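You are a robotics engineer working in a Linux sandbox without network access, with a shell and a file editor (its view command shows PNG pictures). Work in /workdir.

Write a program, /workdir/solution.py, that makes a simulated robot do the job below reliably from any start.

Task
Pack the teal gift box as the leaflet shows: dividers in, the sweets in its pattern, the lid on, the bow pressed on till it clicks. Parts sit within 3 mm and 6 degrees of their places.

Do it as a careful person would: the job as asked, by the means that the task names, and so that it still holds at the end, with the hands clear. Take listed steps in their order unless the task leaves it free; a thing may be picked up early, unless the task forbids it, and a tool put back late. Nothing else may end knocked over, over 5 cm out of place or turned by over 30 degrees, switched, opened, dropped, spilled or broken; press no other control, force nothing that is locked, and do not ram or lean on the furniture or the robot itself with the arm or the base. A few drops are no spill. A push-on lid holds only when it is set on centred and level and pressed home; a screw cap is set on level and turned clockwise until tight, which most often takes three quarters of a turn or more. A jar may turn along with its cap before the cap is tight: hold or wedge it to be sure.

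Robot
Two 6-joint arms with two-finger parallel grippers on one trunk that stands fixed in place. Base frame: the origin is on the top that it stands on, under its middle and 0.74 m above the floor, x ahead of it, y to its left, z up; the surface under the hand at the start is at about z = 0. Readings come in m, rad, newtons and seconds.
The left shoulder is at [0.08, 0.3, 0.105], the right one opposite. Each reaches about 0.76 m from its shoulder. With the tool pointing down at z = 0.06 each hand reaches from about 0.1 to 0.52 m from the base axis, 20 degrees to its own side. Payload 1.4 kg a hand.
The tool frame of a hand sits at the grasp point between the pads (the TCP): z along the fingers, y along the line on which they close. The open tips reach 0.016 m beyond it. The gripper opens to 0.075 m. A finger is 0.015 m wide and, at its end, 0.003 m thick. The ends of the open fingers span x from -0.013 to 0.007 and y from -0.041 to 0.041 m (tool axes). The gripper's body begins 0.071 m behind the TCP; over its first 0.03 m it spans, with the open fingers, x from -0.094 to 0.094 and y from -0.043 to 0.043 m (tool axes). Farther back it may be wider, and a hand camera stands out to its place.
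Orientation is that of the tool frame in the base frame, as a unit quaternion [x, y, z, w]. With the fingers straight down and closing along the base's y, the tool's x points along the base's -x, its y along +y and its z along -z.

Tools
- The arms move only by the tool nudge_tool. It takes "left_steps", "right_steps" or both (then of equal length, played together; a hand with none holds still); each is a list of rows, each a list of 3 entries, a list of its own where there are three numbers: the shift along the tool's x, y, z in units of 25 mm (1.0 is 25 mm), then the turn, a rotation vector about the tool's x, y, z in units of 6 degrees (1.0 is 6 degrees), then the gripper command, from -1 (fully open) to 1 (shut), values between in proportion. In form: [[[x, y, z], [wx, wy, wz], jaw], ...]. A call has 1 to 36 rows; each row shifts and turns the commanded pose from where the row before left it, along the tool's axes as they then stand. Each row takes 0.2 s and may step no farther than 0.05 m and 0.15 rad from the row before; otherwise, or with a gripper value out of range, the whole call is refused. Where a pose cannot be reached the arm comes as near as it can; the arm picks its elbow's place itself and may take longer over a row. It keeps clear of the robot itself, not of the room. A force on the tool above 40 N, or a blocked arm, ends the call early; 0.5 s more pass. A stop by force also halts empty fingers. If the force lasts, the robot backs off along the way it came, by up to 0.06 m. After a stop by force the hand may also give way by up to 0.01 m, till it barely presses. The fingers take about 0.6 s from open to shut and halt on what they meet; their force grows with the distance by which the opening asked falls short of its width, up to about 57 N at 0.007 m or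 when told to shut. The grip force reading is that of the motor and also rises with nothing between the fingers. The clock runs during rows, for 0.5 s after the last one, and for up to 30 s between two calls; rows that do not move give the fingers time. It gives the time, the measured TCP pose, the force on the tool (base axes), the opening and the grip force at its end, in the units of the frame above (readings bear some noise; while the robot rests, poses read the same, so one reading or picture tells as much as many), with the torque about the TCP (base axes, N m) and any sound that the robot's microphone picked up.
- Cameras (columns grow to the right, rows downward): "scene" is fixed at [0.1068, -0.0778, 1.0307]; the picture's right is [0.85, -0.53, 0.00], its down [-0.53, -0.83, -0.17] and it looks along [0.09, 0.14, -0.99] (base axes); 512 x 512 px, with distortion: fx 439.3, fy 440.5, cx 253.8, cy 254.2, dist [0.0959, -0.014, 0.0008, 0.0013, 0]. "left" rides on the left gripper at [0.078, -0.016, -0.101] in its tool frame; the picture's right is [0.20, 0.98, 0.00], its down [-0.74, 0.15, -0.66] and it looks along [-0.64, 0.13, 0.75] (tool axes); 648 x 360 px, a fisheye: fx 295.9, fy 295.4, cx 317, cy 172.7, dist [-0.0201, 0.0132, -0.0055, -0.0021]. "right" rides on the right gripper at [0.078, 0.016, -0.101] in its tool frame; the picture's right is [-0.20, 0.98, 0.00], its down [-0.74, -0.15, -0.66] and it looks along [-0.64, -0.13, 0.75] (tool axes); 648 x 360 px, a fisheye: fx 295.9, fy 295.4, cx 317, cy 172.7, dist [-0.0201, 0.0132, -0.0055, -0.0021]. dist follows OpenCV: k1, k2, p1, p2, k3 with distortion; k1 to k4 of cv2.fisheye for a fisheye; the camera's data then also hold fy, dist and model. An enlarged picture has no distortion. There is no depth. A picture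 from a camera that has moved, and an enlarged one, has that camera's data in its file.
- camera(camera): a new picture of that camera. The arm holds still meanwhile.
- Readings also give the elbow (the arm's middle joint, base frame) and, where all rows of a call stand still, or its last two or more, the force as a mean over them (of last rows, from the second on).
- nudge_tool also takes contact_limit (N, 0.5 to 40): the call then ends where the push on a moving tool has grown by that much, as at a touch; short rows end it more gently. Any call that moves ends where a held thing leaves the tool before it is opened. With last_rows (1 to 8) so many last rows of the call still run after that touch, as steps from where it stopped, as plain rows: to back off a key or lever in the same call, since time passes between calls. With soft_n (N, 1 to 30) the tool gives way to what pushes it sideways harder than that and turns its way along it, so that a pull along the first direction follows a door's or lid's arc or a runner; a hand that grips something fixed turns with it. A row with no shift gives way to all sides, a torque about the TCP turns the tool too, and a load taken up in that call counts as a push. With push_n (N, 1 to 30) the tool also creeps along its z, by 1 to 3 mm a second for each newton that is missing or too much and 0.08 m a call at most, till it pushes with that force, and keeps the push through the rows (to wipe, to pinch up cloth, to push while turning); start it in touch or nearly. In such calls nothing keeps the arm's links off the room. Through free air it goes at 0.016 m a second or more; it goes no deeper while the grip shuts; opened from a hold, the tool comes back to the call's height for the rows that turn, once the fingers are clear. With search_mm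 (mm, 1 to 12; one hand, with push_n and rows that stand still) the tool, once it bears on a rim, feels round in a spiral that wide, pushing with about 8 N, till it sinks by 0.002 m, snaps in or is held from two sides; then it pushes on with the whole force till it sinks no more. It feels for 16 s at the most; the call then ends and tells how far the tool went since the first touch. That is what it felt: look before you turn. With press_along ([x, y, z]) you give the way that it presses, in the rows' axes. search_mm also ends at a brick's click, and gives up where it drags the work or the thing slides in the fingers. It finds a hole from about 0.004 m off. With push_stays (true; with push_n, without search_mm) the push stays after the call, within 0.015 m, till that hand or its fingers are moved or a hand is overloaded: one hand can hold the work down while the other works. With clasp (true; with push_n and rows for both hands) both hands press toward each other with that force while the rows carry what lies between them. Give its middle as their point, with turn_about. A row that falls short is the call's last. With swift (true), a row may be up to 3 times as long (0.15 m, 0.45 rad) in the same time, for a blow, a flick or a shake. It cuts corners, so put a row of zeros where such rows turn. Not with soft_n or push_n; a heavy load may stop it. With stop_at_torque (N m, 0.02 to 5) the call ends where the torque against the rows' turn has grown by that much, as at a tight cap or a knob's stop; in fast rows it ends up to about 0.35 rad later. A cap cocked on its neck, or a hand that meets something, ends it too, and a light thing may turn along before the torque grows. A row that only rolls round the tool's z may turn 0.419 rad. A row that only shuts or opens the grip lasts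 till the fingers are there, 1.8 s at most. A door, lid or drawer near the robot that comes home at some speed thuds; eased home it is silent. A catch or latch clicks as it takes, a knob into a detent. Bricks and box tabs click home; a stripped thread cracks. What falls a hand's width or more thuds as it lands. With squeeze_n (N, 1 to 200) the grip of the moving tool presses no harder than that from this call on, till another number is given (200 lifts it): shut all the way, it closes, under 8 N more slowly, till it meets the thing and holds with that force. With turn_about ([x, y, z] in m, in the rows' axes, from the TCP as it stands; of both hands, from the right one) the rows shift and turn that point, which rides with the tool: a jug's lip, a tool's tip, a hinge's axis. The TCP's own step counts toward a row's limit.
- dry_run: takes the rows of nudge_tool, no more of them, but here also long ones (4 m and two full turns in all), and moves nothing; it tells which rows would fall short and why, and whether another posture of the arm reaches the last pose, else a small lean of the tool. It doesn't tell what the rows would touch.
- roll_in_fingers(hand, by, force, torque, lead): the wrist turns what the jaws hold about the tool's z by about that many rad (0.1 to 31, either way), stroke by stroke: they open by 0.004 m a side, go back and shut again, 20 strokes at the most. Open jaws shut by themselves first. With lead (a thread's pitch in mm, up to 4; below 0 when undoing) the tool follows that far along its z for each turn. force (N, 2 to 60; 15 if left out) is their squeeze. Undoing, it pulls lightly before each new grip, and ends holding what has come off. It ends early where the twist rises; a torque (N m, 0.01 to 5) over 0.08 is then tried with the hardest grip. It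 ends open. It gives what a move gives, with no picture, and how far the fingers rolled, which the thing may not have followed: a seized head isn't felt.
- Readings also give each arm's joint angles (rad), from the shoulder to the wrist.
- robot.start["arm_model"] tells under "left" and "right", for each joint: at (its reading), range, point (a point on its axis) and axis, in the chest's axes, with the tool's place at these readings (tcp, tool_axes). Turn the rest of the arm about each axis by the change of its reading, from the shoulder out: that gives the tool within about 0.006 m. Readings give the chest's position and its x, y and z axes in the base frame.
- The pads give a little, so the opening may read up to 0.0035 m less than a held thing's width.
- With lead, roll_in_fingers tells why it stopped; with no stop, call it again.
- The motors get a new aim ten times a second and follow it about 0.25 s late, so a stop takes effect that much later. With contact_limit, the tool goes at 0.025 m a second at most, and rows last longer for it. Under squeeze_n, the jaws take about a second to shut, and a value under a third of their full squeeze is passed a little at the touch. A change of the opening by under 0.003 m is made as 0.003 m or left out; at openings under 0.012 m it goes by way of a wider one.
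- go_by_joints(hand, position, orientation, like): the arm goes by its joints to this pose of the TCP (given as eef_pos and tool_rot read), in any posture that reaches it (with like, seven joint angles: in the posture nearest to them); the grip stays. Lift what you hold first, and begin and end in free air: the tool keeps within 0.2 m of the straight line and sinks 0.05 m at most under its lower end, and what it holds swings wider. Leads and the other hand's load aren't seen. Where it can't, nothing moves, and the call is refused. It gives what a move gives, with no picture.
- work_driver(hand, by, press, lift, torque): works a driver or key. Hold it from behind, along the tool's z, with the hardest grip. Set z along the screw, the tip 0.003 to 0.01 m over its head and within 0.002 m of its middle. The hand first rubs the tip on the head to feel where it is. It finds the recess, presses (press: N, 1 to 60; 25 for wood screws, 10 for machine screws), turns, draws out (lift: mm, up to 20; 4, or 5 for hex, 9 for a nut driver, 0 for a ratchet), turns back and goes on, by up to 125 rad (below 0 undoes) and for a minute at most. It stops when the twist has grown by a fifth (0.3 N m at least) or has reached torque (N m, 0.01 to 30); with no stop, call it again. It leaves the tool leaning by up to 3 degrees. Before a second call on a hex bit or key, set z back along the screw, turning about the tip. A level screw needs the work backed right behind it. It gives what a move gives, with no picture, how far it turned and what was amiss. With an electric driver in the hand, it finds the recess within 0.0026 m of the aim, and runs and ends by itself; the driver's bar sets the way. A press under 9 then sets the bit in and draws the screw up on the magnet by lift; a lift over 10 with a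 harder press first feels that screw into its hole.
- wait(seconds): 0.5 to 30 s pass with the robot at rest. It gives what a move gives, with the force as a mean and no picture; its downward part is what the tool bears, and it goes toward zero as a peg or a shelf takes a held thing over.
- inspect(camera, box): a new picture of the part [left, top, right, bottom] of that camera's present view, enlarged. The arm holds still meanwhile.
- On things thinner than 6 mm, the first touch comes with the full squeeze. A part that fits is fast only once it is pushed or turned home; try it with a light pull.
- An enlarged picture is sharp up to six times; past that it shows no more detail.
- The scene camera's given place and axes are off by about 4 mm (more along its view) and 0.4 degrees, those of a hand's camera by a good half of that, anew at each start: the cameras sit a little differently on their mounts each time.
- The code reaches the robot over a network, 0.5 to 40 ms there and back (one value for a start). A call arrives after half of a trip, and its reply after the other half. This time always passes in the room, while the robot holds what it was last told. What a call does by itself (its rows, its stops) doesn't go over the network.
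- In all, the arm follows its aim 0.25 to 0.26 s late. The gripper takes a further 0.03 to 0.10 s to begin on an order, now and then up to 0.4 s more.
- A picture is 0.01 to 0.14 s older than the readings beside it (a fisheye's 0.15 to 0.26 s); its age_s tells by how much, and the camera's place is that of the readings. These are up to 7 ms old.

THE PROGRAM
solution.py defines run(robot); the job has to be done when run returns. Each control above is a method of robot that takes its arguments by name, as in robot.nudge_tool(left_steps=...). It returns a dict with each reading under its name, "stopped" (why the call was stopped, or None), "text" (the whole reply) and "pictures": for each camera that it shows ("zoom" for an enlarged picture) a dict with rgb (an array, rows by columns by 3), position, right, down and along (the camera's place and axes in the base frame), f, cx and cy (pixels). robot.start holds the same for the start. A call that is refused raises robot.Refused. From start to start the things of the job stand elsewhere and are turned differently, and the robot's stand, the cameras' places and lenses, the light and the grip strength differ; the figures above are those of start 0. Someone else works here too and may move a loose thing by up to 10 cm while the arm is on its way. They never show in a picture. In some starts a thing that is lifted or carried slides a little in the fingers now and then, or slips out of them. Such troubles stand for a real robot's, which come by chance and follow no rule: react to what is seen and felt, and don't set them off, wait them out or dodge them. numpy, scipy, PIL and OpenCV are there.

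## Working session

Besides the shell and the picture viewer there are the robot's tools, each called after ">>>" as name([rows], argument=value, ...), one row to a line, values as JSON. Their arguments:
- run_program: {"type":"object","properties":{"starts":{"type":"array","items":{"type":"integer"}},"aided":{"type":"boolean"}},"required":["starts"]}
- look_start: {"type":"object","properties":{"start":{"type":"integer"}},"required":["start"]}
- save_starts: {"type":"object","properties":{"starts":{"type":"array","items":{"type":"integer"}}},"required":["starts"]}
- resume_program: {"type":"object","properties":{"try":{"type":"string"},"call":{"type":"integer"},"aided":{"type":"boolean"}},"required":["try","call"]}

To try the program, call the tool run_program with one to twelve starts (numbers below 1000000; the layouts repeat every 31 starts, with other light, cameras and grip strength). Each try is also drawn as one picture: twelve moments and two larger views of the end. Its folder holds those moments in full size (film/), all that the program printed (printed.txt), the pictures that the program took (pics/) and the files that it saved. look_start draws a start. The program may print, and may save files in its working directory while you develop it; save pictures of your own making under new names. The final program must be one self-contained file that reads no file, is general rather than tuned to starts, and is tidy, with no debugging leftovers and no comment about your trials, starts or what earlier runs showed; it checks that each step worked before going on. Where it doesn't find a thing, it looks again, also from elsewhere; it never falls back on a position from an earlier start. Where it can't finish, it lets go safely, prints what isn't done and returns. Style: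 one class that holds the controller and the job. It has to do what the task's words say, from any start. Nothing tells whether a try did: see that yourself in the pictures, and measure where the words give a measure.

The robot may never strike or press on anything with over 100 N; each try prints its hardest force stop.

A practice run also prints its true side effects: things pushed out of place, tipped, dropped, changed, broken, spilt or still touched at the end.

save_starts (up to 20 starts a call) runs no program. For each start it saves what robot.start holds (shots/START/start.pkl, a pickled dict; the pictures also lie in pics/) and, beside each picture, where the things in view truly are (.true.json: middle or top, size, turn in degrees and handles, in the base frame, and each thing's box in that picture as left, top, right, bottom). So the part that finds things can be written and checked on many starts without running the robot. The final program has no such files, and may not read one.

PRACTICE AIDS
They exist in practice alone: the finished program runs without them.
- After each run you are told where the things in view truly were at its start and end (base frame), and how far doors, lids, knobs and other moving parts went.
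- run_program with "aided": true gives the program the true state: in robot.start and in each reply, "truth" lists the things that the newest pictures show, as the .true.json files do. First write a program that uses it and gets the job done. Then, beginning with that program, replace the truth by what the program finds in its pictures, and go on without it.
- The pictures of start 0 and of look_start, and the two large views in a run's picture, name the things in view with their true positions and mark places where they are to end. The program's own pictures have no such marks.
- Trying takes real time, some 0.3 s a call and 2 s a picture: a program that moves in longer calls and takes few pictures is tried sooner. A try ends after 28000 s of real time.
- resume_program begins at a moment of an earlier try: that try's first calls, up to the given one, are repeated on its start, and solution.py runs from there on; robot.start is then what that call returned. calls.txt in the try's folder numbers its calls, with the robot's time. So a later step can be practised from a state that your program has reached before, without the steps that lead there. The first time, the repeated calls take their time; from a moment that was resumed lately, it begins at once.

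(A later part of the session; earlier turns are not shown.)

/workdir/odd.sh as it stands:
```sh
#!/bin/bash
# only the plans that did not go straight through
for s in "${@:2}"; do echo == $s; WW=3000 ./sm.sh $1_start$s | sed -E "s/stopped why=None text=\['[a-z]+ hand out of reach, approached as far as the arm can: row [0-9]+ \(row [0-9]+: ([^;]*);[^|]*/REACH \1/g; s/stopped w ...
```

```bash
cd /workdir && sed -n 520,770p src/g_job.py
```

```text
            self.go(hand, raised(self.tool(hand, self.origin), 0.04))
            self.lower(hand, self.tool(hand, self.origin), 0.006)
        if hand:
            self.release(hand)

    def put(self, hand, place):
        """Sets the held part down at a place that is given in the box's frame; tells whether it did.

        A part that meets something on its way down is lifted and aimed anew. A divider that has
        caught on the box's wall tips the wrist, and is then aimed away from the end that stayed up.
        """
        kind, sighted, aside = self.kind, SimpleNamespace(box=True), np.zeros(3)

        def aim():
            return moved(self.estimate("box") @ place, aside) @ inv(self.estimate("part"))

        def look():
            wide = self.wide_picture(hand)
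            sighted.box = self.sight_box(hand, wide)
            self.doubt("part", kind.held_within / 9)
            return sighted.box and self.holds(hand) and self.sight_part(hand, wide)

        self.doubt("part", kind.held_within)
        for _ in range(5):
            place = inv(self.estimate("box")) @ self.easiest(
                hand, self.estimate("box") @ place, kind.turns[1], inv(self.estimate("part")))[1]
            if (self.stand_off(hand, aim(), 0.02, (kind.entry + 12) * MM) and look()
                    and self.settle(hand, aim, kind.entry, look, 1.0)):
                self.note("held", held=self.estimate("part"), opening=self.opening(hand) * 1e3)  #dev
                if self.seat(hand, aim()):
                    self.release(hand)
                    return True
                if kind.slender:
                    _, across, _ = axes = (self.estimate("box") @ place)[:3, :3].T
                    aside += np.sign(gap(self.tool(hand), aim())[3:] @ across) * 1.5 * MM * axes[0]
                elif kind.shape is SWEET:
                    self.failures.append((hand, aim()))
                self.glide(hand, raised(aim(), kind.entry * MM))
            else:
                self.failures.append((hand, aim()))
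            if not self.holds(hand):
                return False
            if not sighted.box:
                self.locate_box()
        return False

    def seat(self, hand, goal):
        """Lowers the held part, presses it home if it needs that, and tells whether it went all the way."""
        self.clicked = False
        height = self.lower(hand, raised(goal, -0.5 * MM), 0.004)
        self.note("down", miss=gap(goal, self.tool(hand))[:3] * 1e3, F=self.reading[hand + "_force"])  #dev
        for force in self.kind.presses:
            if height < 7 * MM and not self.clicked:
                self.press(hand, force)
                self.note("pressed", miss=gap(goal, self.tool(hand))[:3] * 1e3, F=self.reading[hand + "_force"][2], clicked=self.clicked)  #dev
        return self.clicked if self.kind.name == "bow" else gap(self.tool(hand), goal)[2] < 4.5 * MM

    def check(self, hand, place):
        """Looks at the part that was just set down: None if it is not seen, else whether it sits well."""
        kind, left_at = self.kind, inv(self.estimate("box")) @ self.estimate("part")
        if kind.shape is SWEET:
            left_at = flat(*left_at[:2, 3], 0, FLOOR)
        self.set_jaw(hand, FULL_OPENING if kind.name == "bow" else 0.06)
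        sits = None
        for attempt, roll in enumerate((0, 50 * DEG, -50 * DEG)):
            if attempt or kind.slender:
                self.view_part(hand, self.estimate("box") @ place, roll)
            else:
                self.go(hand, self.tool(hand))
            wide = self.wide_picture(hand)
            if not self.sight_box(hand, wide):
                self.locate_box()
                continue
            if sits is None:
                self.assume("part", self.estimate("box") @ left_at, (1 + 3 * attempt) * kind.lands_within)
            if self.sight_part(hand, wide):
                miss = step_of(inv(self.estimate("box") @ place) @ self.estimate("part")) / MM
                tilt = np.arccos(min(1.0, self.estimate("part")[2, 2]))
                self.note("check", miss=miss[:3], tilt=tilt / DEG)  #dev
                if norm(miss[:2]) < kind.leeway[0] and abs(miss[2]) + kind.radius * tilt < kind.leeway[1]:
                    return True
                if sits is False:
                    break
                sits = False
        return sits

    def fetch(self, sources, places):
        """Picks up one of the parts; gives the way by which it goes to one of the places, or None if that fails."""
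        way = self.choose(sources, places) if sources else None
        if way is None:
            self.mirages = []
            return None
        for view in self.views:
            view.gone.append(way.source)
        self.note("plan", kind=self.kind.name, hand=way.hand, cost=way.cost, grasp=way.grasp, source=way.source, index=way.place[:2, 3] * 1e3)  #dev
        for _ in range(7):
            if not self.spot(way):
                self.mirages.append(way.source)
                break
            toppled = self.toppled()
            source = self.turn_up() if toppled else self.estimate("part")
            tried, way = way, self.choose([source], [way.place])
            if way and toppled:
                continue
            if not (way and self.take(way)):
                way = way or tried
                break
            if self.kind.shape is SWEET and not (self.lost or self.in_box(source)):
                self.vacant.append(source)
            return way
        self.failures.append((way.hand, way.source @ way.grasp))
        return None

    def true_up(self, hand, place):
        """Checks the part that stands at a place, and sets it anew till it sits well; tells whether it is there."""
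        for attempt in range(4):
            sits = self.check(hand, place)
            if sits is None and self.kind.name != "bow":
                return False
            way = None if sits is not False or attempt == 3 or self.kind.name == "bow" else self.choose([self.estimate("part")], [place])
            if way is None:
                break
            hand = way.hand
            self.note("plan", kind=self.kind.name, hand=way.hand, cost=way.cost, grasp=way.grasp, source=way.source, index=-1)  #dev
            if not self.take(way):
                self.failures.append((hand, way.source @ way.grasp))
            elif not self.put(hand, place):
                return False
        if sits is False:
            self.faults.append(f"a {self.kind.name} part does not sit quite in its place")
        self.packed.append((self.kind, inv(self.estimate("box")) @ self.estimate("part")))
        return True

    def give_up_part(self):
        """Frees the hand after a failed try, and notes where a part was last known to be."""
        self.put_back()
        self.lost, self.upset = [flat(*self.estimate("part")[:2, 3])], True

    def review(self):
        """Looks at each packed sweet again after something has fallen, and sets right those that were knocked."""
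        self.upset = False
        for index in [k for k, (kind, _) in enumerate(self.packed) if kind.shape is SWEET][::-1]:
            self.kind, at = self.packed.pop(index)
            place = min(self.kind.places, key=lambda cell: norm(gap(cell, at)[:2]))
            T = self.estimate("box") @ at
            hand = self.nearer_hand(T)
            self.view_part(hand, T)
            self.assume("part", T, self.kind.lands_within)
            if not self.true_up(hand, place):
                self.give_up_part()

    def open_places(self, kind):
        return [place for place in kind.places
                if all(other is not kind or norm(gap(place, at)[:2]) > 0.02 for other, at in self.packed)]

    def bring_box_back(self):
        """Draws the box back to where it first stood, by its wall; beside an empty cell if that can be."""
        holds = [(x * PITCH, side * 0.071, 0) for x in (-1.5, -0.5, 0.5, 1.5) for side in (-1, 1)]
        holds += [(side * 0.0945, y * PITCH, 90) for y in (-1, 0, 1) for side in (-1, 1)]
        ways = []
        for hand, (x, y, yaw), back, lean in itertools.product(HANDS, holds, (0, 180), (0, 12, -12)):
            grasp = pointing_down((x, y, 0.018), (yaw + back) * DEG, lean * DEG) @ pose((0, 0, -FINGER_TIP))
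            crowded = any(norm(at[:2, 3] - (x, y)) < 0.03 for at in self.packed_sweets())
            cost = sum(self.strain(hand, T @ grasp) for T in (self.estimate("box"), self.box_home))
            ways.append((cost + self.setbacks(hand, self.estimate("box") @ grasp) + 0.05 * abs(lean) + 3 * crowded, hand, grasp))
        cost, hand, grasp = min(ways, key=lambda way: way[0])
        self.note("shift", hand=hand, cost=cost, grasp=grasp, box=self.estimate("box"), home=self.box_home)  #dev

        def aim():
            return self.estimate("box") @ grasp

        self.failures.append((hand, aim()))
        self.set_jaw(hand, 0.013)
        if cost < np.inf and self.settle(hand, aim, 25, lambda: self.sight_box(hand, self.wide_picture(hand)), 1.5):
            if self.lower(hand, aim(), 0.006) < 3 * MM:
                self.grip(hand, 0, squeeze_n=200)
                self.note("wall", opening=self.opening(hand) * 1e3)  #dev
                self.glide(hand, raised(self.box_home @ grasp, MM))
                self.grip(hand, 0.013)
            self.rise(hand)
        self.upset = True
        self.locate_box()

    def pack_one(self):
        """Brings a part of the present kind to one of its places; tells whether it did.

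        A lid that fell onto the box is first laid back where it lay before, so that the sweets can be seen.
        """
        places = self.open_places(self.kind)
        sources = self.loose_parts(len(places))
        if (sources and norm(gap(self.estimate("box"), self.box_home)[:2]) > 0.025 and not self.lid_is_on()
                and max(min(way.cost for way in ways) for ways in zip(*self.ways(sources, places))) > CRAMPED):
            self.bring_box_back()
        lifting_off = self.kind.name == "lid" and any(map(self.perched, sources))
        way = self.fetch(sources, [inv(self.estimate("box")) @ self.homes[0]] if lifting_off else places)
        if way is None:
            return False
        if lifting_off:
            self.origin = self.angles_for(way.hand, way.goal @ way.grasp)
        else:
            if self.kind.name == "lid":
                self.homes = [way.source]
            if self.put(way.hand, way.place) and self.true_up(way.hand, way.place):
                return True
        self.give_up_part()
        return False

    def pack_all(self, kind):
        """Brings a part of this kind to each of its open places; leaves off where the sweets must be seen to first.

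        After a failure the table is looked over anew, unless a find has merely turned out to be no part.
        """
        self.kind, self.failures, self.mirages, self.homes, self.lost = kind, [], [], [], []
        self.homes = self.loose_parts(len(self.open_places(kind)))
        for _ in range(3 * len(kind.places) + 10):
            if kind.name == "lid" and self.upset and not any(map(self.perched, self.loose_parts(1))):
                return self.review()
            mirages = len(self.mirages)
            if not self.pack_one() and len(self.mirages) <= mirages:
                self.note("failed")  #dev
                self.forget_views()
            if not self.open_places(kind):
                return
        raise Unfinished(f"{len(self.open_places(kind))} of the {kind.name} parts could not be placed")

    def pack(self):
        """Does the whole job; where it cannot, it lets go and says what is left undone."""
        try:
            self.calibrate()
            for kind in STEPS * 6:
                if kind is next(filter(self.open_places, STEPS), None):
                    self.pack_all(kind)
        except (Unfinished, self.robot.Refused) as trouble:
            self.faults.append(str(trouble))
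            for hand in HANDS:
                self.rebase(hand)
            self.put_back()
        self.park(*HANDS)
        self.faults += [f"{kind.name} not packed" for kind in filter(self.open_places, STEPS)]
        print("Not done: " + "; ".join(self.faults) if self.faults else "The gift box is packed.")


def run(robot):
    GiftBoxPacker(robot).pack()
```

```bash
cd /workdir; cat lg.sh odd2.sh; wc -l runs/035_start201/log.txt runs/035_start211/log.txt; grep -n "plan\|failed" runs/035_start201/log.txt | cut -c1-110 | head -40
```

```text
#!/bin/bash
# lg.sh run from to : compact log
awk -v a=${2:-0} -v b=${3:-99999} '$1>=a && $1<=b' runs/$1/log.txt | sed -E 's/ sd \[.*//; s/[0-9]+_(zoom|left|right) //; s/ +/ /g; s/\[ /[/g; s/ \]/]/g' | grep -vE "${4:-NOTHING}" | cut -c1-${W:-200}
#!/bin/bash
WW=6000 ./odd.sh "$@" | sed -E 's/\|lie upright=[^|]*//g; s/ heading=([-0-9]+)[^|]*/ h\1/g; s/ held=[^|]*//g; s/([0-9])\.[0-9]+/\1/g; s/\. / /g; s/\.\]/]/g; s/t=\[\(array\(//; s/dropped inbox=/DROP/; s/ over=/ o/g; s/blocked miss=/BLK/g; s/\|H[^|]*//g; s/\|D-?[0-9.]*\|/|/g; s/ (left|right)/\U\1/g; s/LEFT/ L/g; s/RIGHT/ R/g; s/chocolate/ch/; s/turn=//g' | cut -c1-${WW:-300}
  319 runs/035_start201/log.txt
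  596 runs/035_start211/log.txt
  915 total
22:43 t91 plan kind=long hand=left cost=0.393 grasp=[35.   0.  22.8] [  0. 180.   0.] source=[184.4 431.2   8.
53:79 t163 plan kind=long hand=left cost=0.369 grasp=[35.   0.  22.8] [  0. 180.   0.] source=[150.  423.1   8
80:109 t224 plan kind=short hand=left cost=0.174 grasp=[-9.   0.  22.8] [  0. 180.   0.] source=[286.4 453.3  
116:149 t292 plan kind=short hand=left cost=0.186 grasp=[-9.   0.  22.8] [  0. 180.   0.] source=[252.2 446.2 
143:181 t351 plan kind=short hand=left cost=0.142 grasp=[-9.   0.  22.8] [  0. 180.   0.] source=[218.1 438.5 
155:197 t386 failed 
158:206 t395 plan kind=short hand=left cost=0.321 grasp=[37.   0.  22.8] [  0. 180.   0.] source=[261.9 345.9 
167:218 t425 failed 
170:227 t434 plan kind=short hand=left cost=0.744 grasp=[36.8  0.  23.1] [  -0. -170.   -0.] source=[262.1 345
179:240 t468 failed 
182:249 t483 plan kind=short hand=left cost=4.383 grasp=[-8.8  0.  23.1] [  0. 170.   0.] source=[261.8 345.7 
187:256 t506 failed 
190:265 t517 plan kind=short hand=left cost=4.582 grasp=[37.2  0.  23.1] [  0. 170.   0.] source=[261.8 345.9 
193:270 t537 failed 
196:279 t547 plan kind=short hand=left cost=5.126 grasp=[37.   0.  22.8] [  0. 180.   0.] source=[261.6 345.7 
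199:285 t571 failed 
202:294 t585 plan kind=short hand=left cost=8.382 grasp=[-9.2  0.  23.1] [  -0. -170.   -0.] source=[261.6 345
205:299 t606 failed 
208:308 t616 plan kind=short hand=left cost=8.614 grasp=[36.8  0.  23.1] [  -0. -170.   -0.] source=[261.4 345
217:320 t647 failed 
220:329 t657 plan kind=short hand=left cost=9.042 grasp=[37.   0.  22.8] [  0. 180.   0.] source=[261.6 345.7 
231:344 t694 failed 
234:353 t709 plan kind=short hand=left cost=12.819 grasp=[34.7  0.  22.9] [  0. 161.   0.] source=[261.2 345.7
241:362 t736 failed 
244:371 t747 plan kind=short hand=left cost=12.819 grasp=[34.7  0.  22.9] [  0. 161.   0.] source=[261.2 345.8
255:385 t782 failed 
258:394 t792 plan kind=short hand=left cost=12.954 grasp=[37.   0.  22.8] [  0. 180.   0.] source=[258.9 347. 
268:408 t828 failed 
271:417 t842 plan kind=short hand=left cost=16.908 grasp=[37.   0.  22.8] [  0. 180.   0.] source=[259. 347.  
276:424 t866 failed 
279:433 t877 plan kind=short hand=left cost=16.972 grasp=[37.   0.  22.8] [  0. 180.   0.] source=[258.8 347.1
288:445 t909 failed 
291:454 t920 plan kind=short hand=left cost=17.027 grasp=[37.   0.  22.8] [  0. 180.   0.] source=[257.3 347.9
300:467 t954 failed 
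303:476 t968 plan kind=short hand=left cost=21.159 grasp=[37.   0.  22.8] [  0. 180.   0.] source=[257.  347.5
306:481 t989 failed 
309:490 t1000 plan kind=short hand=left cost=20.994 grasp=[37.   0.  22.8] [  0. 180.   0.] source=[257.2 347.
319:503 t1031 failed 
```

```bash
cd /workdir && tail -75 runs/035_start211/log.txt | cut -c1-200
```

```text
638 t1178 creep miss=[-0.5  0.4 -0.4]
639 t1179 down miss=[-0.   0.4 -0.6] part=[242.2 150.4   4.5] [ -0.    0.  -88.9] F=[-1.5, 1.4, 0.1]
640 t1181 grip opening=26.6 F=5.6 held=[0.4 0.  0.6] [0. 0. 0.]
644 t1188 fit teal 644_left share 0.99 n 308 d [-0.3  0.6 -0.1] [ 0.1 -0.4 -0. ] sd [1.4 1.3 1.3]
645 t1188 fit rough 645_zoom share 0.54 n 31 d [-0.  -0.8  0.6] [0.1 0.2 0. ] sd [1.5 0.4 1.5]
648 t1192 fit teal 648_left share 0.99 n 348 d [ 0.  -0.1  0.2] [ 0.3 -0.2  0. ] sd [0.7 0.7 0.7]
649 t1192 fit rough 649_zoom share 0.84 n 47 d [-0.3  0.5 -0.3] [ 0.  -0.1  0. ] sd [0.5 0.2 0.7]
649 t1192 settle miss=[-1.4  0.5 -0.3  0.  -0.1 -0.1] error=1.516
652 t1196 fit teal 652_left share 0.99 n 345 d [ 0.3 -0.2 -0.1] [ 0.2 -0.2 -0. ] sd [0.7 0.7 0.7]
653 t1196 fit rough 653_zoom share 0.79 n 44 d [-0.1  0.2 -0.1] [-0.  -0.1  0. ] sd [0.4 0.2 0.5]
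653 t1196 settle miss=[ 0.4 -0.8  0.1  0.  -0.  -0.1] error=0.882
653 t1196 held held=[ 0.7 -0.3 32.1] [  0.  180.   -0.1] opening=26.6
654 t1199 creep miss=[-0.4  0.8 -1.8]
655 t1200 creep miss=[-0.5  0.7 -1.8]
656 t1201 creep miss=[-0.4  0.7 -1.7]
658 t1202 down miss=[-0.   0.5 -1.5] F=[-1.6, 1.6, -1.1]
663 t1208 fit teal 663_left share 0.98 n 337 d [ 0.4  0.2 -0. ] [ 0.2 -0.1 -0.2] sd [0.7 0.7 0.6]
664 t1208 fit rough 664_zoom share 0.95 n 94 d [-0.2  1.4  0.9] [-0.2  0.2 -0. ] sd [2.1 2.1 0.4]
664 t1208 flavour ok=True rgb=[158.4  72.4  77.9  98. ] m=0.027
664 t1208 check miss=[0.2 1.5 0.3] tilt=0.016 est [-23.3 -45.5   5.3] true [-23.6 -45.2  20. ]
664 t1208 search name=lid looks=1 found=[[473.0, 86.0]]
664 t1208 search name=lid looks=1 found=[[473.0, 86.0]]
664 t1208 plan kind=lid hand=left cost=3.739 grasp=[-2.2 -0.6 56.9] [-21.  159.7   3.5] source=[473.  86.   0.] [0. 0. 0.] index=[0. 0.]
666 t1218 fit gold 666_zoom share 1.00 n 71 d [-2.4  0.2 -1.6] [-0.   0.1  0. ] sd [5.3 5.3 1.6]
667 t1218 fit trim 667_zoom share 0.88 n 956 d [0.  0.4 0. ] [ 0.1  0.2 -0.1] sd [2.6 2.6 0.8]
669 t1229 fit gold 669_zoom share 1.00 n 64 d [ 1.9  0.3 -1.4] [-0. -0. -0.] sd [3.9 3.9 1.5]
670 t1229 fit trim 670_zoom share 0.67 n 846 d [-0.7 -0.7  0.6] [-0.   0.2 -0.1] sd [0.4 0.4 0.3]
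670 t1229 settle miss=[-0.5 -1.5 -0.2 -0.2 -0.1  0.1] error=1.907
672 t1233 fit gold 672_zoom share 1.00 n 64 d [-0.5  0.6 -0.5] [-0. -0.  0.] sd [0.6 0.6 0.6]
673 t1233 fit trim 673_zoom share 0.69 n 875 d [-0.5 -0.6  0.5] [-0.  -0.1  0.2] sd [0.3 0.3 0.3]
673 t1233 settle miss=[-0.7  0.2  0.1  0.3  0.1  0. ] error=1.28
674 t1236 creep miss=[ 1.3  0.1 -0.2]
675 t1236 down miss=[ 1.6  0.1 -0.5] part=[470.2  84.9  -0. ] [ -0.   -0.  -90.4] F=[-0.9, 1.4, -1.6]
676 t1237 grip opening=16.7 F=50.0 held=[-1.   0.   0.8] [ 0. -0. -0.]
680 t1245 fit veiled teal 680_left share 0.99 n 346 d [-0.3  0.4  0.1] [-0.3 -0.   0.2] sd [1.8 1.8 1.4]
681 t1245 fit gold 681_zoom share 1.00 n 25 d [ 0.3  0.4 -0.3] [-0.3  0.3  0.1] sd [1.5 1.5 1.5]
681 t1245 fit trim 679_zoom share 0.77 n 952 d [-0.4  0.   0.2] [ 0.5 -0.4 -0.1] sd [0.9 0.9 0.4]
684 t1250 fit veiled teal 684_left share 0.99 n 368 d [ 0.4 -0.7  0.1] [-0.   0.1 -0.2] sd [0.7 0.7 0.7]
685 t1250 fit gold 685_zoom share 1.00 n 25 d [ 0.2  0.1 -0.1] [-0.1  0.2 -0. ] sd [0.4 0.4 0.4]
685 t1250 fit trim 683_zoom share 0.71 n 871 d [-0.3 -0.1  0.1] [ 0.  -0.2 -0. ] sd [0.3 0.3 0.2]
685 t1250 settle miss=[-0.6 -0.9  0.1 -0.1 -0.  -0.2] error=1.54
688 t1256 fit veiled teal 688_left share 0.99 n 367 d [-0.1  0.1  0.2] [ 0. -0. -0.] sd [0.7 0.7 0.6]
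689 t1256 fit gold 689_zoom share 1.00 n 25 d [ 0.2  0.1 -0.1] [-0.1  0.2  0. ] sd [0.4 0.4 0.4]
689 t1256 fit trim 687_zoom share 0.76 n 935 d [-0.3 -0.1  0.1] [ 0.  -0.2 -0. ] sd [0.3 0.3 0.2]
689 t1256 settle miss=[-0.3 -0.1  0.3 -0.   0.  -0.1] error=0.528
689 t1256 held held=[15.1  0.2 55.3] [  62.3 -149.8  -10.3] opening=16.7
690 t1261 creep miss=[ 0.1  0.3 -1.2]
691 t1262 creep miss=[-0.   0.1 -1.1]
692 t1263 creep miss=[-0.1  0.1 -1. ]
694 t1264 down miss=[ 0.1  0.4 -0.8] F=[-1.4, 0.5, -0.4]
695 t1266 pushing F=[-2.1, -0.9, 10.9] drift=[ 0.1  1.5 -0.9  0.2  0.1  0.2]
696 t1267 pressed miss=[ 0.2  0.4 -0.9] F=-2.1 clicked=False
701 t1273 fit veiled teal 701_left share 0.84 n 342 d [-0.5  0.1 -0.4] [-0.1  0.1 -0. ] sd [0.7 0.7 0.6]
702 t1273 fit gold 702_zoom share 0.90 n 61 d [-0.   0.2  0.1] [ 0.  -0.   0.1] sd [1.7 1.7 1.5]
702 t1273 fit trim 700_zoom share 0.84 n 680 d [-0.3 -0.1  0.1] [-0.2  0.1  0.1] sd [0.5 0.4 0.4]
702 t1273 check miss=[0.2 0.1 1. ] tilt=0.103
702 t1273 search name=bow looks=1 found=[[144.0, 132.0]]
702 t1273 search name=bow looks=1 found=[[144.0, 132.0]]
702 t1273 plan kind=bow hand=left cost=0.136 grasp=[-0.  -0.  19.8] [-68.9 166.3   0. ] source=[143.6 131.8   0. ] [  0.   0. 180.] index=[0. 0.]
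705 t1284 fit red 705_zoom share 0.76 n 136 d [ 0.3  0.2 -0.6] [ 0.3 -0.3  0.4] sd [2.5 2.5 1.5]
708 t1297 fit red 708_zoom share 0.78 n 142 d [-0.3  0.8 -0. ] [-0.6  0.1  0.2] sd [3.8 3.9 1.5]
708 t1297 settle miss=[ 1.1  0.2  0.4 -0.5  0.3  0.3] error=1.248
709 t1300 creep miss=[-0.1  1.1 -0.6]
710 t1301 down miss=[ 0.3  1.3 -0.7] part=[143.  131.4  -0. ] [ -0.   -0.  -42.9] F=[-0.8, 1.3, -1.1]
711 t1302 grip opening=43.3 F=49.4 held=[-0.1  0.   0.6] [ 0.   0.2 -0. ]
714 t1309 fit trim 714_zoom share 0.80 n 366 d [0.4 2.2 0.3] [ 1.3 -1.1  0.3] sd [1.7 1.8 1.4]
715 t1309 fit red 715_zoom share 0.74 n 108 d [-0.  -0.2  0.4] [-0.9 -0.8  0.1] sd [1.5 1.  1.5]
717 t1314 fit trim 717_zoom share 0.64 n 428 d [-0.   0.4  0.2] [-1.8  0.4 -0.2] sd [0.7 0.7 0.7]
717 t1314 surprise value=66.177
717 t1314 search name=box looks=0 found=[]
726 t1319 search name=box looks=1 found=[]
735 t1328 search name=box looks=2 found=[]
735 t1328 search name=box looks=3 found=[]
756 t1389 search name=box looks=4 found=[]
759 t1405 creep miss=[-0.5 -0.4  0.5]
```

```bash
cd /workdir && cat src/f_robot.py
```

```text
# ---------------------------------------------------------------- the controller and the job

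HANDS = ("left", "right")
FULL_OPENING = 0.075
CELL_OPENING = 35.5
CRAMPED = 8
DEAD_BAND = np.array([6.5, 10.3, 7.5, 7.5, 6.3, 6.3]) * 1e-3
DITHER = np.array([9, 12, -11, 7.5, 5, 9]) * 1e-3
STIFFNESS = np.array([80, 80, 80, 10, 10, 10])
ASIDE = {"left": [(135, 0.26), (0, 0.13)], "right": [(42, 0.12), (-90, 0.12)]}
TOUR = [(0.09, 0.14, -10), (0.18, 0.12, 40), (0.19, 0.14, -20), (0.31, 0.1, 0), (0.32, -0.08, -10), (0.3, -0.08, -110),
        (0.23, -0.21, -115), (0.22, -0.23, -30), (0.19, -0.03, -15), (0.11, -0.15, -25)]
LEAST_SHARE = {"dark": 0.4, "trim": 0.35}
SLOTS = {"left": slice(0, 30), "right": slice(30, 60), "scene": slice(60, 66),
         "box": slice(66, 72), "part": slice(72, 78)}
ARM_ERRORS = np.array([[0.03, 0.02, 0.02, 0.03, 0.03, 0.035],
                       [0.0, 0.03, 0.03, 0.15, 0.15, 0.15],
                       [0.001, 0.001, 0.0015, 0.006, 0.006, 0.0],
                       [0.0012, 0.0012, 0.0012, 0.007, 0.007, 0.005],
                       [0.002, 0.002, 0.002, 0.005, 0.005, 0.005]])
OFFSET, SAG, BASE, LOCAL, MOUNT = range(5)


class Unfinished(Exception):
    """The job cannot be finished."""


class GiftBoxPacker:
    """Moves the arms, keeps track of where things truly are, and packs the box.

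    The arms are not where they read. One Kalman filter therefore estimates each arm's errors
    (joint offsets, sag, its base, a rest that holds near the last look only, its camera's mount)
    together with the scene camera, the box and the part that is being worked on.
    """

    def __init__(self, robot):
        self.robot, self.reading = robot, robot.start
        chest = pose(self.reading["chest position"], np.array(self.reading["chest axes"]).T)
        self.arms = {}
        for hand in HANDS:
            self.arms[hand] = arm = SimpleNamespace(
                chain=make_chain(self.reading["arm_model"][hand], chest), jaw=-1.0, aside=False, shallow=0.0,
                mount=inv(self.read_pose(hand)) @ given_pose(self.reading["pictures"][hand]))
            self.rebase(hand)
            arm.looked_from = arm.aim
        self.posts = np.array([(0, 0)] + [arm.chain["points"][0, :2] for arm in self.arms.values()])
        self.start_filter()
        self.kind, self.holder, self.origin, self.clicked = STEPS[0], None, None, False
        self.box_home, self.homes, self.vacant, self.mirages, self.lost, self.upset = None, [], [], [], [], False
        self.share, self.random = 0.0, np.random.default_rng(0)
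        self.views, self.looks, self.packed, self.failures, self.faults = [], 0, [], [], []

    # ------------------------------------------------------------ where things are

    def start_filter(self):
        self.state, self.anchors = np.zeros(78), {}
        self.covariance = np.diag(np.r_[np.tile(ARM_ERRORS.ravel(), 2), np.zeros(18)] ** 2)
        self.assume("scene", given_pose(self.robot.start["pictures"]["scene"]), spread((4, 4, 8), 0.4))
        self.assume("box", np.eye(4), spread(1, 1))
        self.assume("part", np.eye(4), spread(1, 1))

    def read_pose(self, hand):
        turn = Rotation.from_quat(self.reading[hand + "_tool_rot"]).as_matrix()
        return pose(self.reading[hand + "_eef_pos"], turn)

    def read_angles(self, hand):
        coarse = np.array(self.reading[hand + "_joint angles"])[JOINTS]
        fine = solve_angles(self.arms[hand].chain, self.read_pose(hand), coarse)
        return coarse if fine is None else fine

    def opening(self, hand):
        return self.reading[hand + "_opening"]

    def kinship(self, hand, angles):
        """How much of the error that the last look found still holds at these joint angles."""
        return np.exp(-(norm(angles - self.arms[hand].looked_from) / 0.9) ** 2)

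    def tool(self, hand, angles=None, state=None):
        """The true pose of the tool at these joint readings (the present ones if left out)."""
        chain = self.arms[hand].chain
        angles = self.read_angles(hand) if angles is None else angles
        errors = (self.state if state is None else state)[SLOTS[hand]].reshape(5, 6)
        T, points, axes = forward(chain, angles)
        lever = -np.cross(axes, apply(T, (-0.03, 0, -0.08)) - points)[:, 2]
        T = forward(chain, angles + errors[OFFSET] + errors[SAG] * lever)[0]
        foot = pose(chain["points"][0])
        return moved(stepped(foot, errors[BASE]) @ inv(foot) @ T, errors[LOCAL] * self.kinship(hand, angles))

    def mount(self, hand, state=None):
        return stepped(self.arms[hand].mount, (self.state if state is None else state)[SLOTS[hand]][24:])

    def estimate(self, slot, state=None):
        """The pose of the scene camera, the box or the part; a held part's is in its tool's frame."""
        return stepped(self.anchors[slot], (self.state if state is None else state)[SLOTS[slot]])

    def camera(self, name, angles=None, state=None):
        if name == "scene":
            return self.estimate("scene", state)
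        return self.tool(name, angles, state) @ self.mount(name, state)

    def assume(self, slot, T, covariance):
        """Starts the estimate of a pose anew."""
        index = SLOTS[slot]
        self.anchors[slot], self.state[index] = T, 0
        self.covariance[index], self.covariance[:, index] = 0, 0
        self.covariance[index, index] = covariance

    def doubt(self, slot, covariance):
        self.covariance[SLOTS[slot], SLOTS[slot]] += covariance

    def angles_for(self, hand, goal):
        """Joint readings at which the tool is truly at the goal, or None if that is out of reach."""
        chain = self.arms[hand].chain
        angles = solve_angles(chain, goal)
        for _ in range(3):
            if joint_room(chain, angles) < -0.15:
                return None
            aim = forward(chain, angles)[0] @ inv(self.tool(hand, angles)) @ goal
            angles = solve_angles(chain, aim, angles)
        return angles if joint_room(chain, angles) > 0.025 else None

    # ------------------------------------------------------------ looking

    def picture(self, name, box=None):
        reply = self.robot.camera(camera=name) if box is None else self.robot.inspect(camera=name, box=box)
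        picture = dict(reply["pictures"][name if box is None else "zoom"])
        picture["cx"], picture["cy"] = picture["cx"] - 0.5, picture["cy"] - 0.5
        if name in HANDS:
            self.carry_errors_over(name)
        picture["camera"] = self.camera(name)
        return picture

    def enlarged(self, name, point, radius):
        """An enlarged picture of what lies within this radius of a point in the base frame."""
        lens = self.robot.start["pictures"][name]
        size = np.array(lens["rgb"].shape[1::-1])
        local = apply(inv(self.camera(name)), point)
        half = int(np.clip(lens["f"] * radius / norm(local), size[0] / 12, size[1] / 2))
        middle = np.clip(project(lens, local), half, size - half).astype(int)
        return self.picture(name, np.r_[middle - half, middle + half].tolist())

    def carry_errors_over(self, hand):
        """Lets the local part of an arm's error fade with the way gone since its last look."""
        angles = self.read_angles(hand)
        if np.array_equal(angles, self.arms[hand].looked_from):
            return
        kept = self.kinship(hand, angles)
        index = slice(SLOTS[hand].start + 18, SLOTS[hand].start + 24)
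        self.state[index] *= kept
        self.covariance[index] *= kept
        self.covariance[:, index] *= kept
        self.covariance[index, index] += (1 - kept ** 2) * np.diag(ARM_ERRORS[LOCAL] ** 2) + spread(0.6, 0.15)
        self.arms[hand].looked_from = angles

    def arm_shapes(self, hand):
        """Rough solids round an arm and its hand, in the base frame."""
        T, joints, _ = forward(self.arms[hand].chain, self.read_angles(hand))
        cube = np.array(list(itertools.product((-0.038, 0.038), repeat=3)))
        return ([solid(np.r_[a + cube, b + cube]) for a, b in zip(joints, joints[1:])]
                + placed(T, finger_shapes(self.opening(hand), 10) + PALM + CAMERA_HOUSING))

    def blockers(self, name):
        """What of the robot hides a camera's view, in that camera's frame."""
        if name == "scene":
            return placed(inv(self.camera(name)), POLE + self.arm_shapes("left") + self.arm_shapes("right"))
        return placed(inv(self.mount(name)), finger_shapes(self.opening(name), 1.5) + PALM)

    def forecast(self, seen):
        """The pose seen(state), its slopes along the state, and its covariance."""
        guess = seen(self.state)
        slopes = np.column_stack([step_of(inv(guess) @ seen(self.state + 1e-5 * e))
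                                  for e in np.eye(len(self.state))]) / 1e-5
        return guess, slopes, slopes @ self.covariance @ slopes.T + spread(0.01, 0.005)

    def measure(self, seen, pictures, solids, colour, blockers, slot=None, slack=None):
        """Fits solids whose pose in the camera is seen(state), and takes a good fit into the filter.

        The thing in the slot may have been displaced within slack; that is believed if it fits clearly better.
        """
        (guess, slopes, prior), least = self.forecast(seen), LEAST_SHARE.get(colour, 0.45)
        fit = fit_outline(pictures, solids, colour, guess, 2 * prior, blockers)
        if slack is not None and fit.share < 0.9:
            wider = prior + slopes[:, SLOTS[slot]] @ slack @ slopes[:, SLOTS[slot]].T
            other = fit_outline(pictures, solids, colour, guess, 2 * wider, blockers)
            if other.share > max(fit.share, least) + 0.1:
                self.note("displaced", slot=slot, share=fit.share)  #dev
                self.doubt(slot, slack)
                fit, prior = other, wider
        self.note("fit", fit=vars(fit), guess=guess, prior=prior, colour=colour, pictures=pictures, solids=solids, blockers=blockers)  #dev
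        self.share = fit.share
        if fit.share < least or fit.count < 15:
            return False
        noise = np.linalg.inv(fit.information + 1e-6 * np.linalg.inv(prior))
        innovation = step_of(inv(guess) @ fit.pose)
        innovation += noise @ np.linalg.solve(2 * prior, innovation)
        weights = np.linalg.inv(prior + noise + spread(0.15, 0.1))
        if innovation @ weights @ innovation > 60:
            self.note("surprise", value=innovation @ weights @ innovation)  #dev
            return False
        target = stepped(guess, prior @ weights @ innovation)
        for _ in range(2):
            miss = step_of(inv(seen(self.state)) @ target)
            self.state += self.covariance @ slopes.T @ np.linalg.solve(prior, miss)
        self.covariance -= self.covariance @ slopes.T @ weights @ slopes @ self.covariance
        return True

    def in_camera(self, name, slot, angles=None, state=None):
        """The pose of the box or the part in a camera's frame."""
        if slot == "part" and self.holder == name:
            return inv(self.mount(name, state)) @ self.estimate(slot, state)
        return inv(self.camera(name, angles, state)) @ self.estimate(slot, state)

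    def sight(self, name, pictures, slot, solids, colour, in_box=(), slack=None):
        """Measures the box or the part in pictures that this camera has just taken.

        Solids that stand in the box, given in its frame, are known to hide what is behind them,
        and to leave no edge where a divider is seen against them.
        """
        angles = self.read_angles(name) if name in HANDS else None
        blockers = self.blockers(name) + placed(self.in_camera(name, "box"), in_box)
        if slot == "box" and self.holder == name:
            blockers += placed(self.in_camera(name, "part"), self.kind.shape)
        if slot == "part" and self.kind.slender:
            blockers += veils(placed(self.in_camera(name, "box"), self.contents()))
        return self.measure(lambda state: self.in_camera(name, slot, angles, state),
                            pictures, solids, colour, blockers, slot, slack)

    def sight_fingers(self, hand, picture):
        """Finds how the camera sits on its hand from the outline of the fingers."""
        return self.measure(lambda state: inv(self.mount(hand, state)), [picture],
                            finger_shapes(self.opening(hand)), "dark",
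                            placed(inv(self.mount(hand)), PALM))

    # ------------------------------------------------------------ moving

    def rebase(self, hand):
        """Takes the present reading for the commanded pose."""
        arm = self.arms[hand]
        arm.aim = self.read_angles(hand)
        arm.command = forward(arm.chain, arm.aim)[0]

    def play(self, paths, **options):
        """Plays joint paths, given by hand, as rows; tells whether they ran to their end."""
        rows = {hand: self.rows_for(hand, path) for hand, path in paths.items()}
        count = max(len(steps) for steps in rows.values())
        for hand, steps in rows.items():
            steps += [[[0, 0, 0], [0, 0, 0], self.arms[hand].jaw]] * (count - len(steps))
        for first in range(0, count, 36):
            self.reading = self.robot.nudge_tool(
                **{hand + "_steps": steps[first:first + 36] for hand, steps in rows.items()}, **options)
            self.clicked |= any(sound in self.reading["text"] for sound in ("snap", "click"))
            if self.reading["stopped"] or "out of reach" in self.reading["text"]:
                self.note("stopped", why=self.reading["stopped"], text=[l for l in self.reading["text"].split("\n") if ": [" not in l and len(l) > 30])  #dev
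                for hand in paths:
                    self.rebase(hand)
                return False
        return True

    def rows_for(self, hand, path):
        arm, rows = self.arms[hand], []
        for angles in np.clip(path, arm.chain["range"][:, 0] + 0.01, arm.chain["range"][:, 1] - 0.01):
            step = gap(forward(arm.chain, angles)[0], arm.command)
            parts = int(max(norm(step[:3]) / 0.04, norm(step[3:]) / 0.125, np.abs(angles - arm.aim).max() / 0.25)) + 1
            for between in np.linspace(arm.aim, angles, parts + 1)[1:]:
                T = forward(arm.chain, between)[0]
                step = step_of(inv(arm.command) @ T)
                rows.append([(step[:3] / 0.025).tolist(), (step[3:] / (6 * DEG)).tolist(), arm.jaw])
                arm.command = T
            arm.aim = angles
        return rows

    def sweep(self, hand, start, end, pace):
        """A joint path that swings the tool about the arm's foot and keeps what it holds level."""
        chain = self.arms[hand].chain
        A, B = forward(chain, start)[0], forward(chain, end)[0]
        foot, swing = chain["points"][0], (end[0] - start[0]) * chain["axes"][0, 2]
        turn = swing + (end[5] - start[5]) * chain["axes"][5, 2]
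        turn += wrap(yaw_of(B @ inv(A)) - turn)
        tip = rotvec(inv(A) @ pose(turn=-turn * UP) @ B)
        reach = apply(pose(turn=-swing * UP), B[:3, 3] - foot) + foot - A[:3, 3]
        length = norm(reach) + abs(swing) * norm(B[:2, 3] - foot[:2])
        count = int(max(length / pace, (abs(turn) + norm(tip)) / 0.09)) + 2
        path = [start]
        for share in 0.5 - 0.5 * np.cos(np.linspace(0, np.pi, count + 1)[1:]):
            position = apply(pose(foot, share * swing * UP), A[:3, 3] + share * reach - foot)
            goal = pose(position, (pose(turn=share * turn * UP) @ A @ pose(turn=share * tip))[:3, :3])
            angles = solve_angles(chain, goal, path[-1])
            path.append(angles if joint_room(chain, angles) > 0.02 else start + share * (end - start))
        return path[1:-1] + [end]

    def line(self, hand, start, end, pace):
        """A straight path, commanded ahead by each joint's friction so that it stays straight."""
        chain = self.arms[hand].chain
        A, B = forward(chain, start)[0], forward(chain, end)[0]
        step = gap(B, A)
        path, last = [], start
        for share in np.linspace(0, 1, int(norm(step[:3]) / pace) + 2)[1:]:
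            angles = solve_angles(chain, moved(A, share * step), last)
            last = start + share * (end - start) if angles is None else angles
            path.append(last + np.clip(2 * (last - start), -DEAD_BAND, DEAD_BAND))
        return path + path[-1:]

    def overhead(self, hand, T, height):
        """Joint angles for this pose lifted to a height, drawn toward the arm's foot if need be."""
        inward = unit(np.r_[self.arms[hand].chain["points"][0, :2] - T[:2, 3], 0])
        for pull in np.arange(0, 0.2, 0.01):
            angles = self.angles_for(hand, moved(T, UP * max(0, height - T[2, 3]) + pull * inward))
            if angles is not None:
                return angles
        return self.arms[hand].aim

    def folded(self, hand, swing, radius):
        """The pose of a tool at this radius from its arm's foot, swung outward by so many degrees."""
        foot = self.arms[hand].chain["points"][0]
        yaw = np.sign(foot[1]) * swing * DEG
        return pointing_down((foot[0] + radius * np.cos(yaw), foot[1] + radius * np.sin(yaw), 0.11), yaw)

    def route(self, hand, goal, aside=False):
        """The joint path to a goal, by way of a clear height unless it is close by.

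        An arm swings aside and back folded in, which keeps it within the table's bounds.
        """
        arm, end = self.arms[hand], self.angles_for(hand, goal)
        if end is None:
            return None
        here = self.tool(hand, arm.aim)
        step = gap(goal, here)
        stops = [arm.aim, end]
        if norm(step[:2]) > 0.05 or norm(step[3:]) > 0.3:
            between = [here, self.folded(hand, 20, 0.13), goal] if aside != arm.aside else [here, goal]
            stops[1:1] = [self.overhead(hand, T, self.kind.travel * MM) for T in between]
        arm.aside = aside
        return [angles for a, b in zip(stops, stops[1:]) if np.abs(a - b).max() > 1e-3
                for angles in self.sweep(hand, a, b, 0.024)] + [end]

    def go(self, hand, goal):
        """Moves to a goal and shakes the joints, ever less, so that they rest free of friction."""
        self.park(*set(HANDS) - {hand})
        path = None if goal is None else self.route(hand, goal)
        if path is None:
            return False
        end = path.pop()
        shakes = [end + DITHER * size * (-1) ** k for k, size in enumerate(np.linspace(2.1, 0.7, 7))]
        self.play({hand: path + shakes + [end] * 3})
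        self.rebase(hand)
        return norm(gap(goal, self.tool(hand))[:3]) < 0.01

    def glide(self, hand, goal):
        """Moves in a straight line, as out of a tight place."""
        end = self.angles_for(hand, goal)
        return end is not None and self.play({hand: self.line(hand, self.arms[hand].aim, end, 0.006) + [end]})

    def lower(self, hand, goal, pace):
        """Glides down to a goal, creeps on while friction holds the arm back, and eases off; gives how high it ends."""
        arm, end = self.arms[hand], self.angles_for(hand, goal)
        if end is not None and self.play({hand: self.line(hand, arm.aim, end, pace)}):
            for _ in range(3):
                self.note("creep", miss=gap(goal, self.tool(hand))[:3] * 1e3)  #dev
                if not 0.7 * MM < gap(self.tool(hand), goal)[2] < 7 * MM:
                    break
                self.play({hand: [arm.aim + 0.7 * (end - self.read_angles(hand))] * 2})
            self.play({hand: [self.read_angles(hand)]})
        return gap(self.tool(hand), goal)[2]

    def set_jaw(self, hand, opening):
        self.arms[hand].jaw = float(np.clip(1 - 2 * opening / FULL_OPENING, -1, 1))

    def grip(self, hand, opening, **options):
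        self.set_jaw(hand, opening)
        self.play({hand: [self.arms[hand].aim] * 2}, **options)

    def facing(self, hand, point):
        """The yaw from the arm's foot toward a point."""
        way = point[:2] - self.arms[hand].chain["points"][0, :2]
        return np.arctan2(way[1], way[0])

    def press(self, hand, force):
        """Pushes down with the fingertips and eases off; each joint is commanded as far ahead as it will yield."""
        rest = self.arms[hand].aim
        T, points, axes = forward(self.arms[hand].chain, rest)
        ahead = -force * jacobian(T @ pose((0, 0, FINGER_TIP)), points, axes)[2] / STIFFNESS
        if self.play({hand: [rest + share * ahead for share in (0.2, 0.4, 0.6, 0.8, 1, 1)]}):
            self.note("pushing", F=self.reading[hand + "_force"], drift=gap(self.read_pose(hand), T) * np.r_[[1e3] * 3, [57.3] * 3])  #dev
            self.play({hand: [rest + share * ahead for share in (0.7, 0.4, 0.1, 0)]})

    def park(self, *hands, stance=0):
        """Takes these arms clear of the work: an empty one aside, a laden one back over its source."""
        paths = {}
        for hand in hands:
            laden = hand == self.holder
            goal = raised(self.tool(hand, self.origin), 0.05) if laden else self.folded(hand, *ASIDE[hand][stance])
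            if norm(gap(goal, self.tool(hand))[:3]) > 0.025:
                paths[hand] = self.route(hand, goal, not laden) or [self.arms[hand].aim]
        if paths:
            self.play(paths)
```

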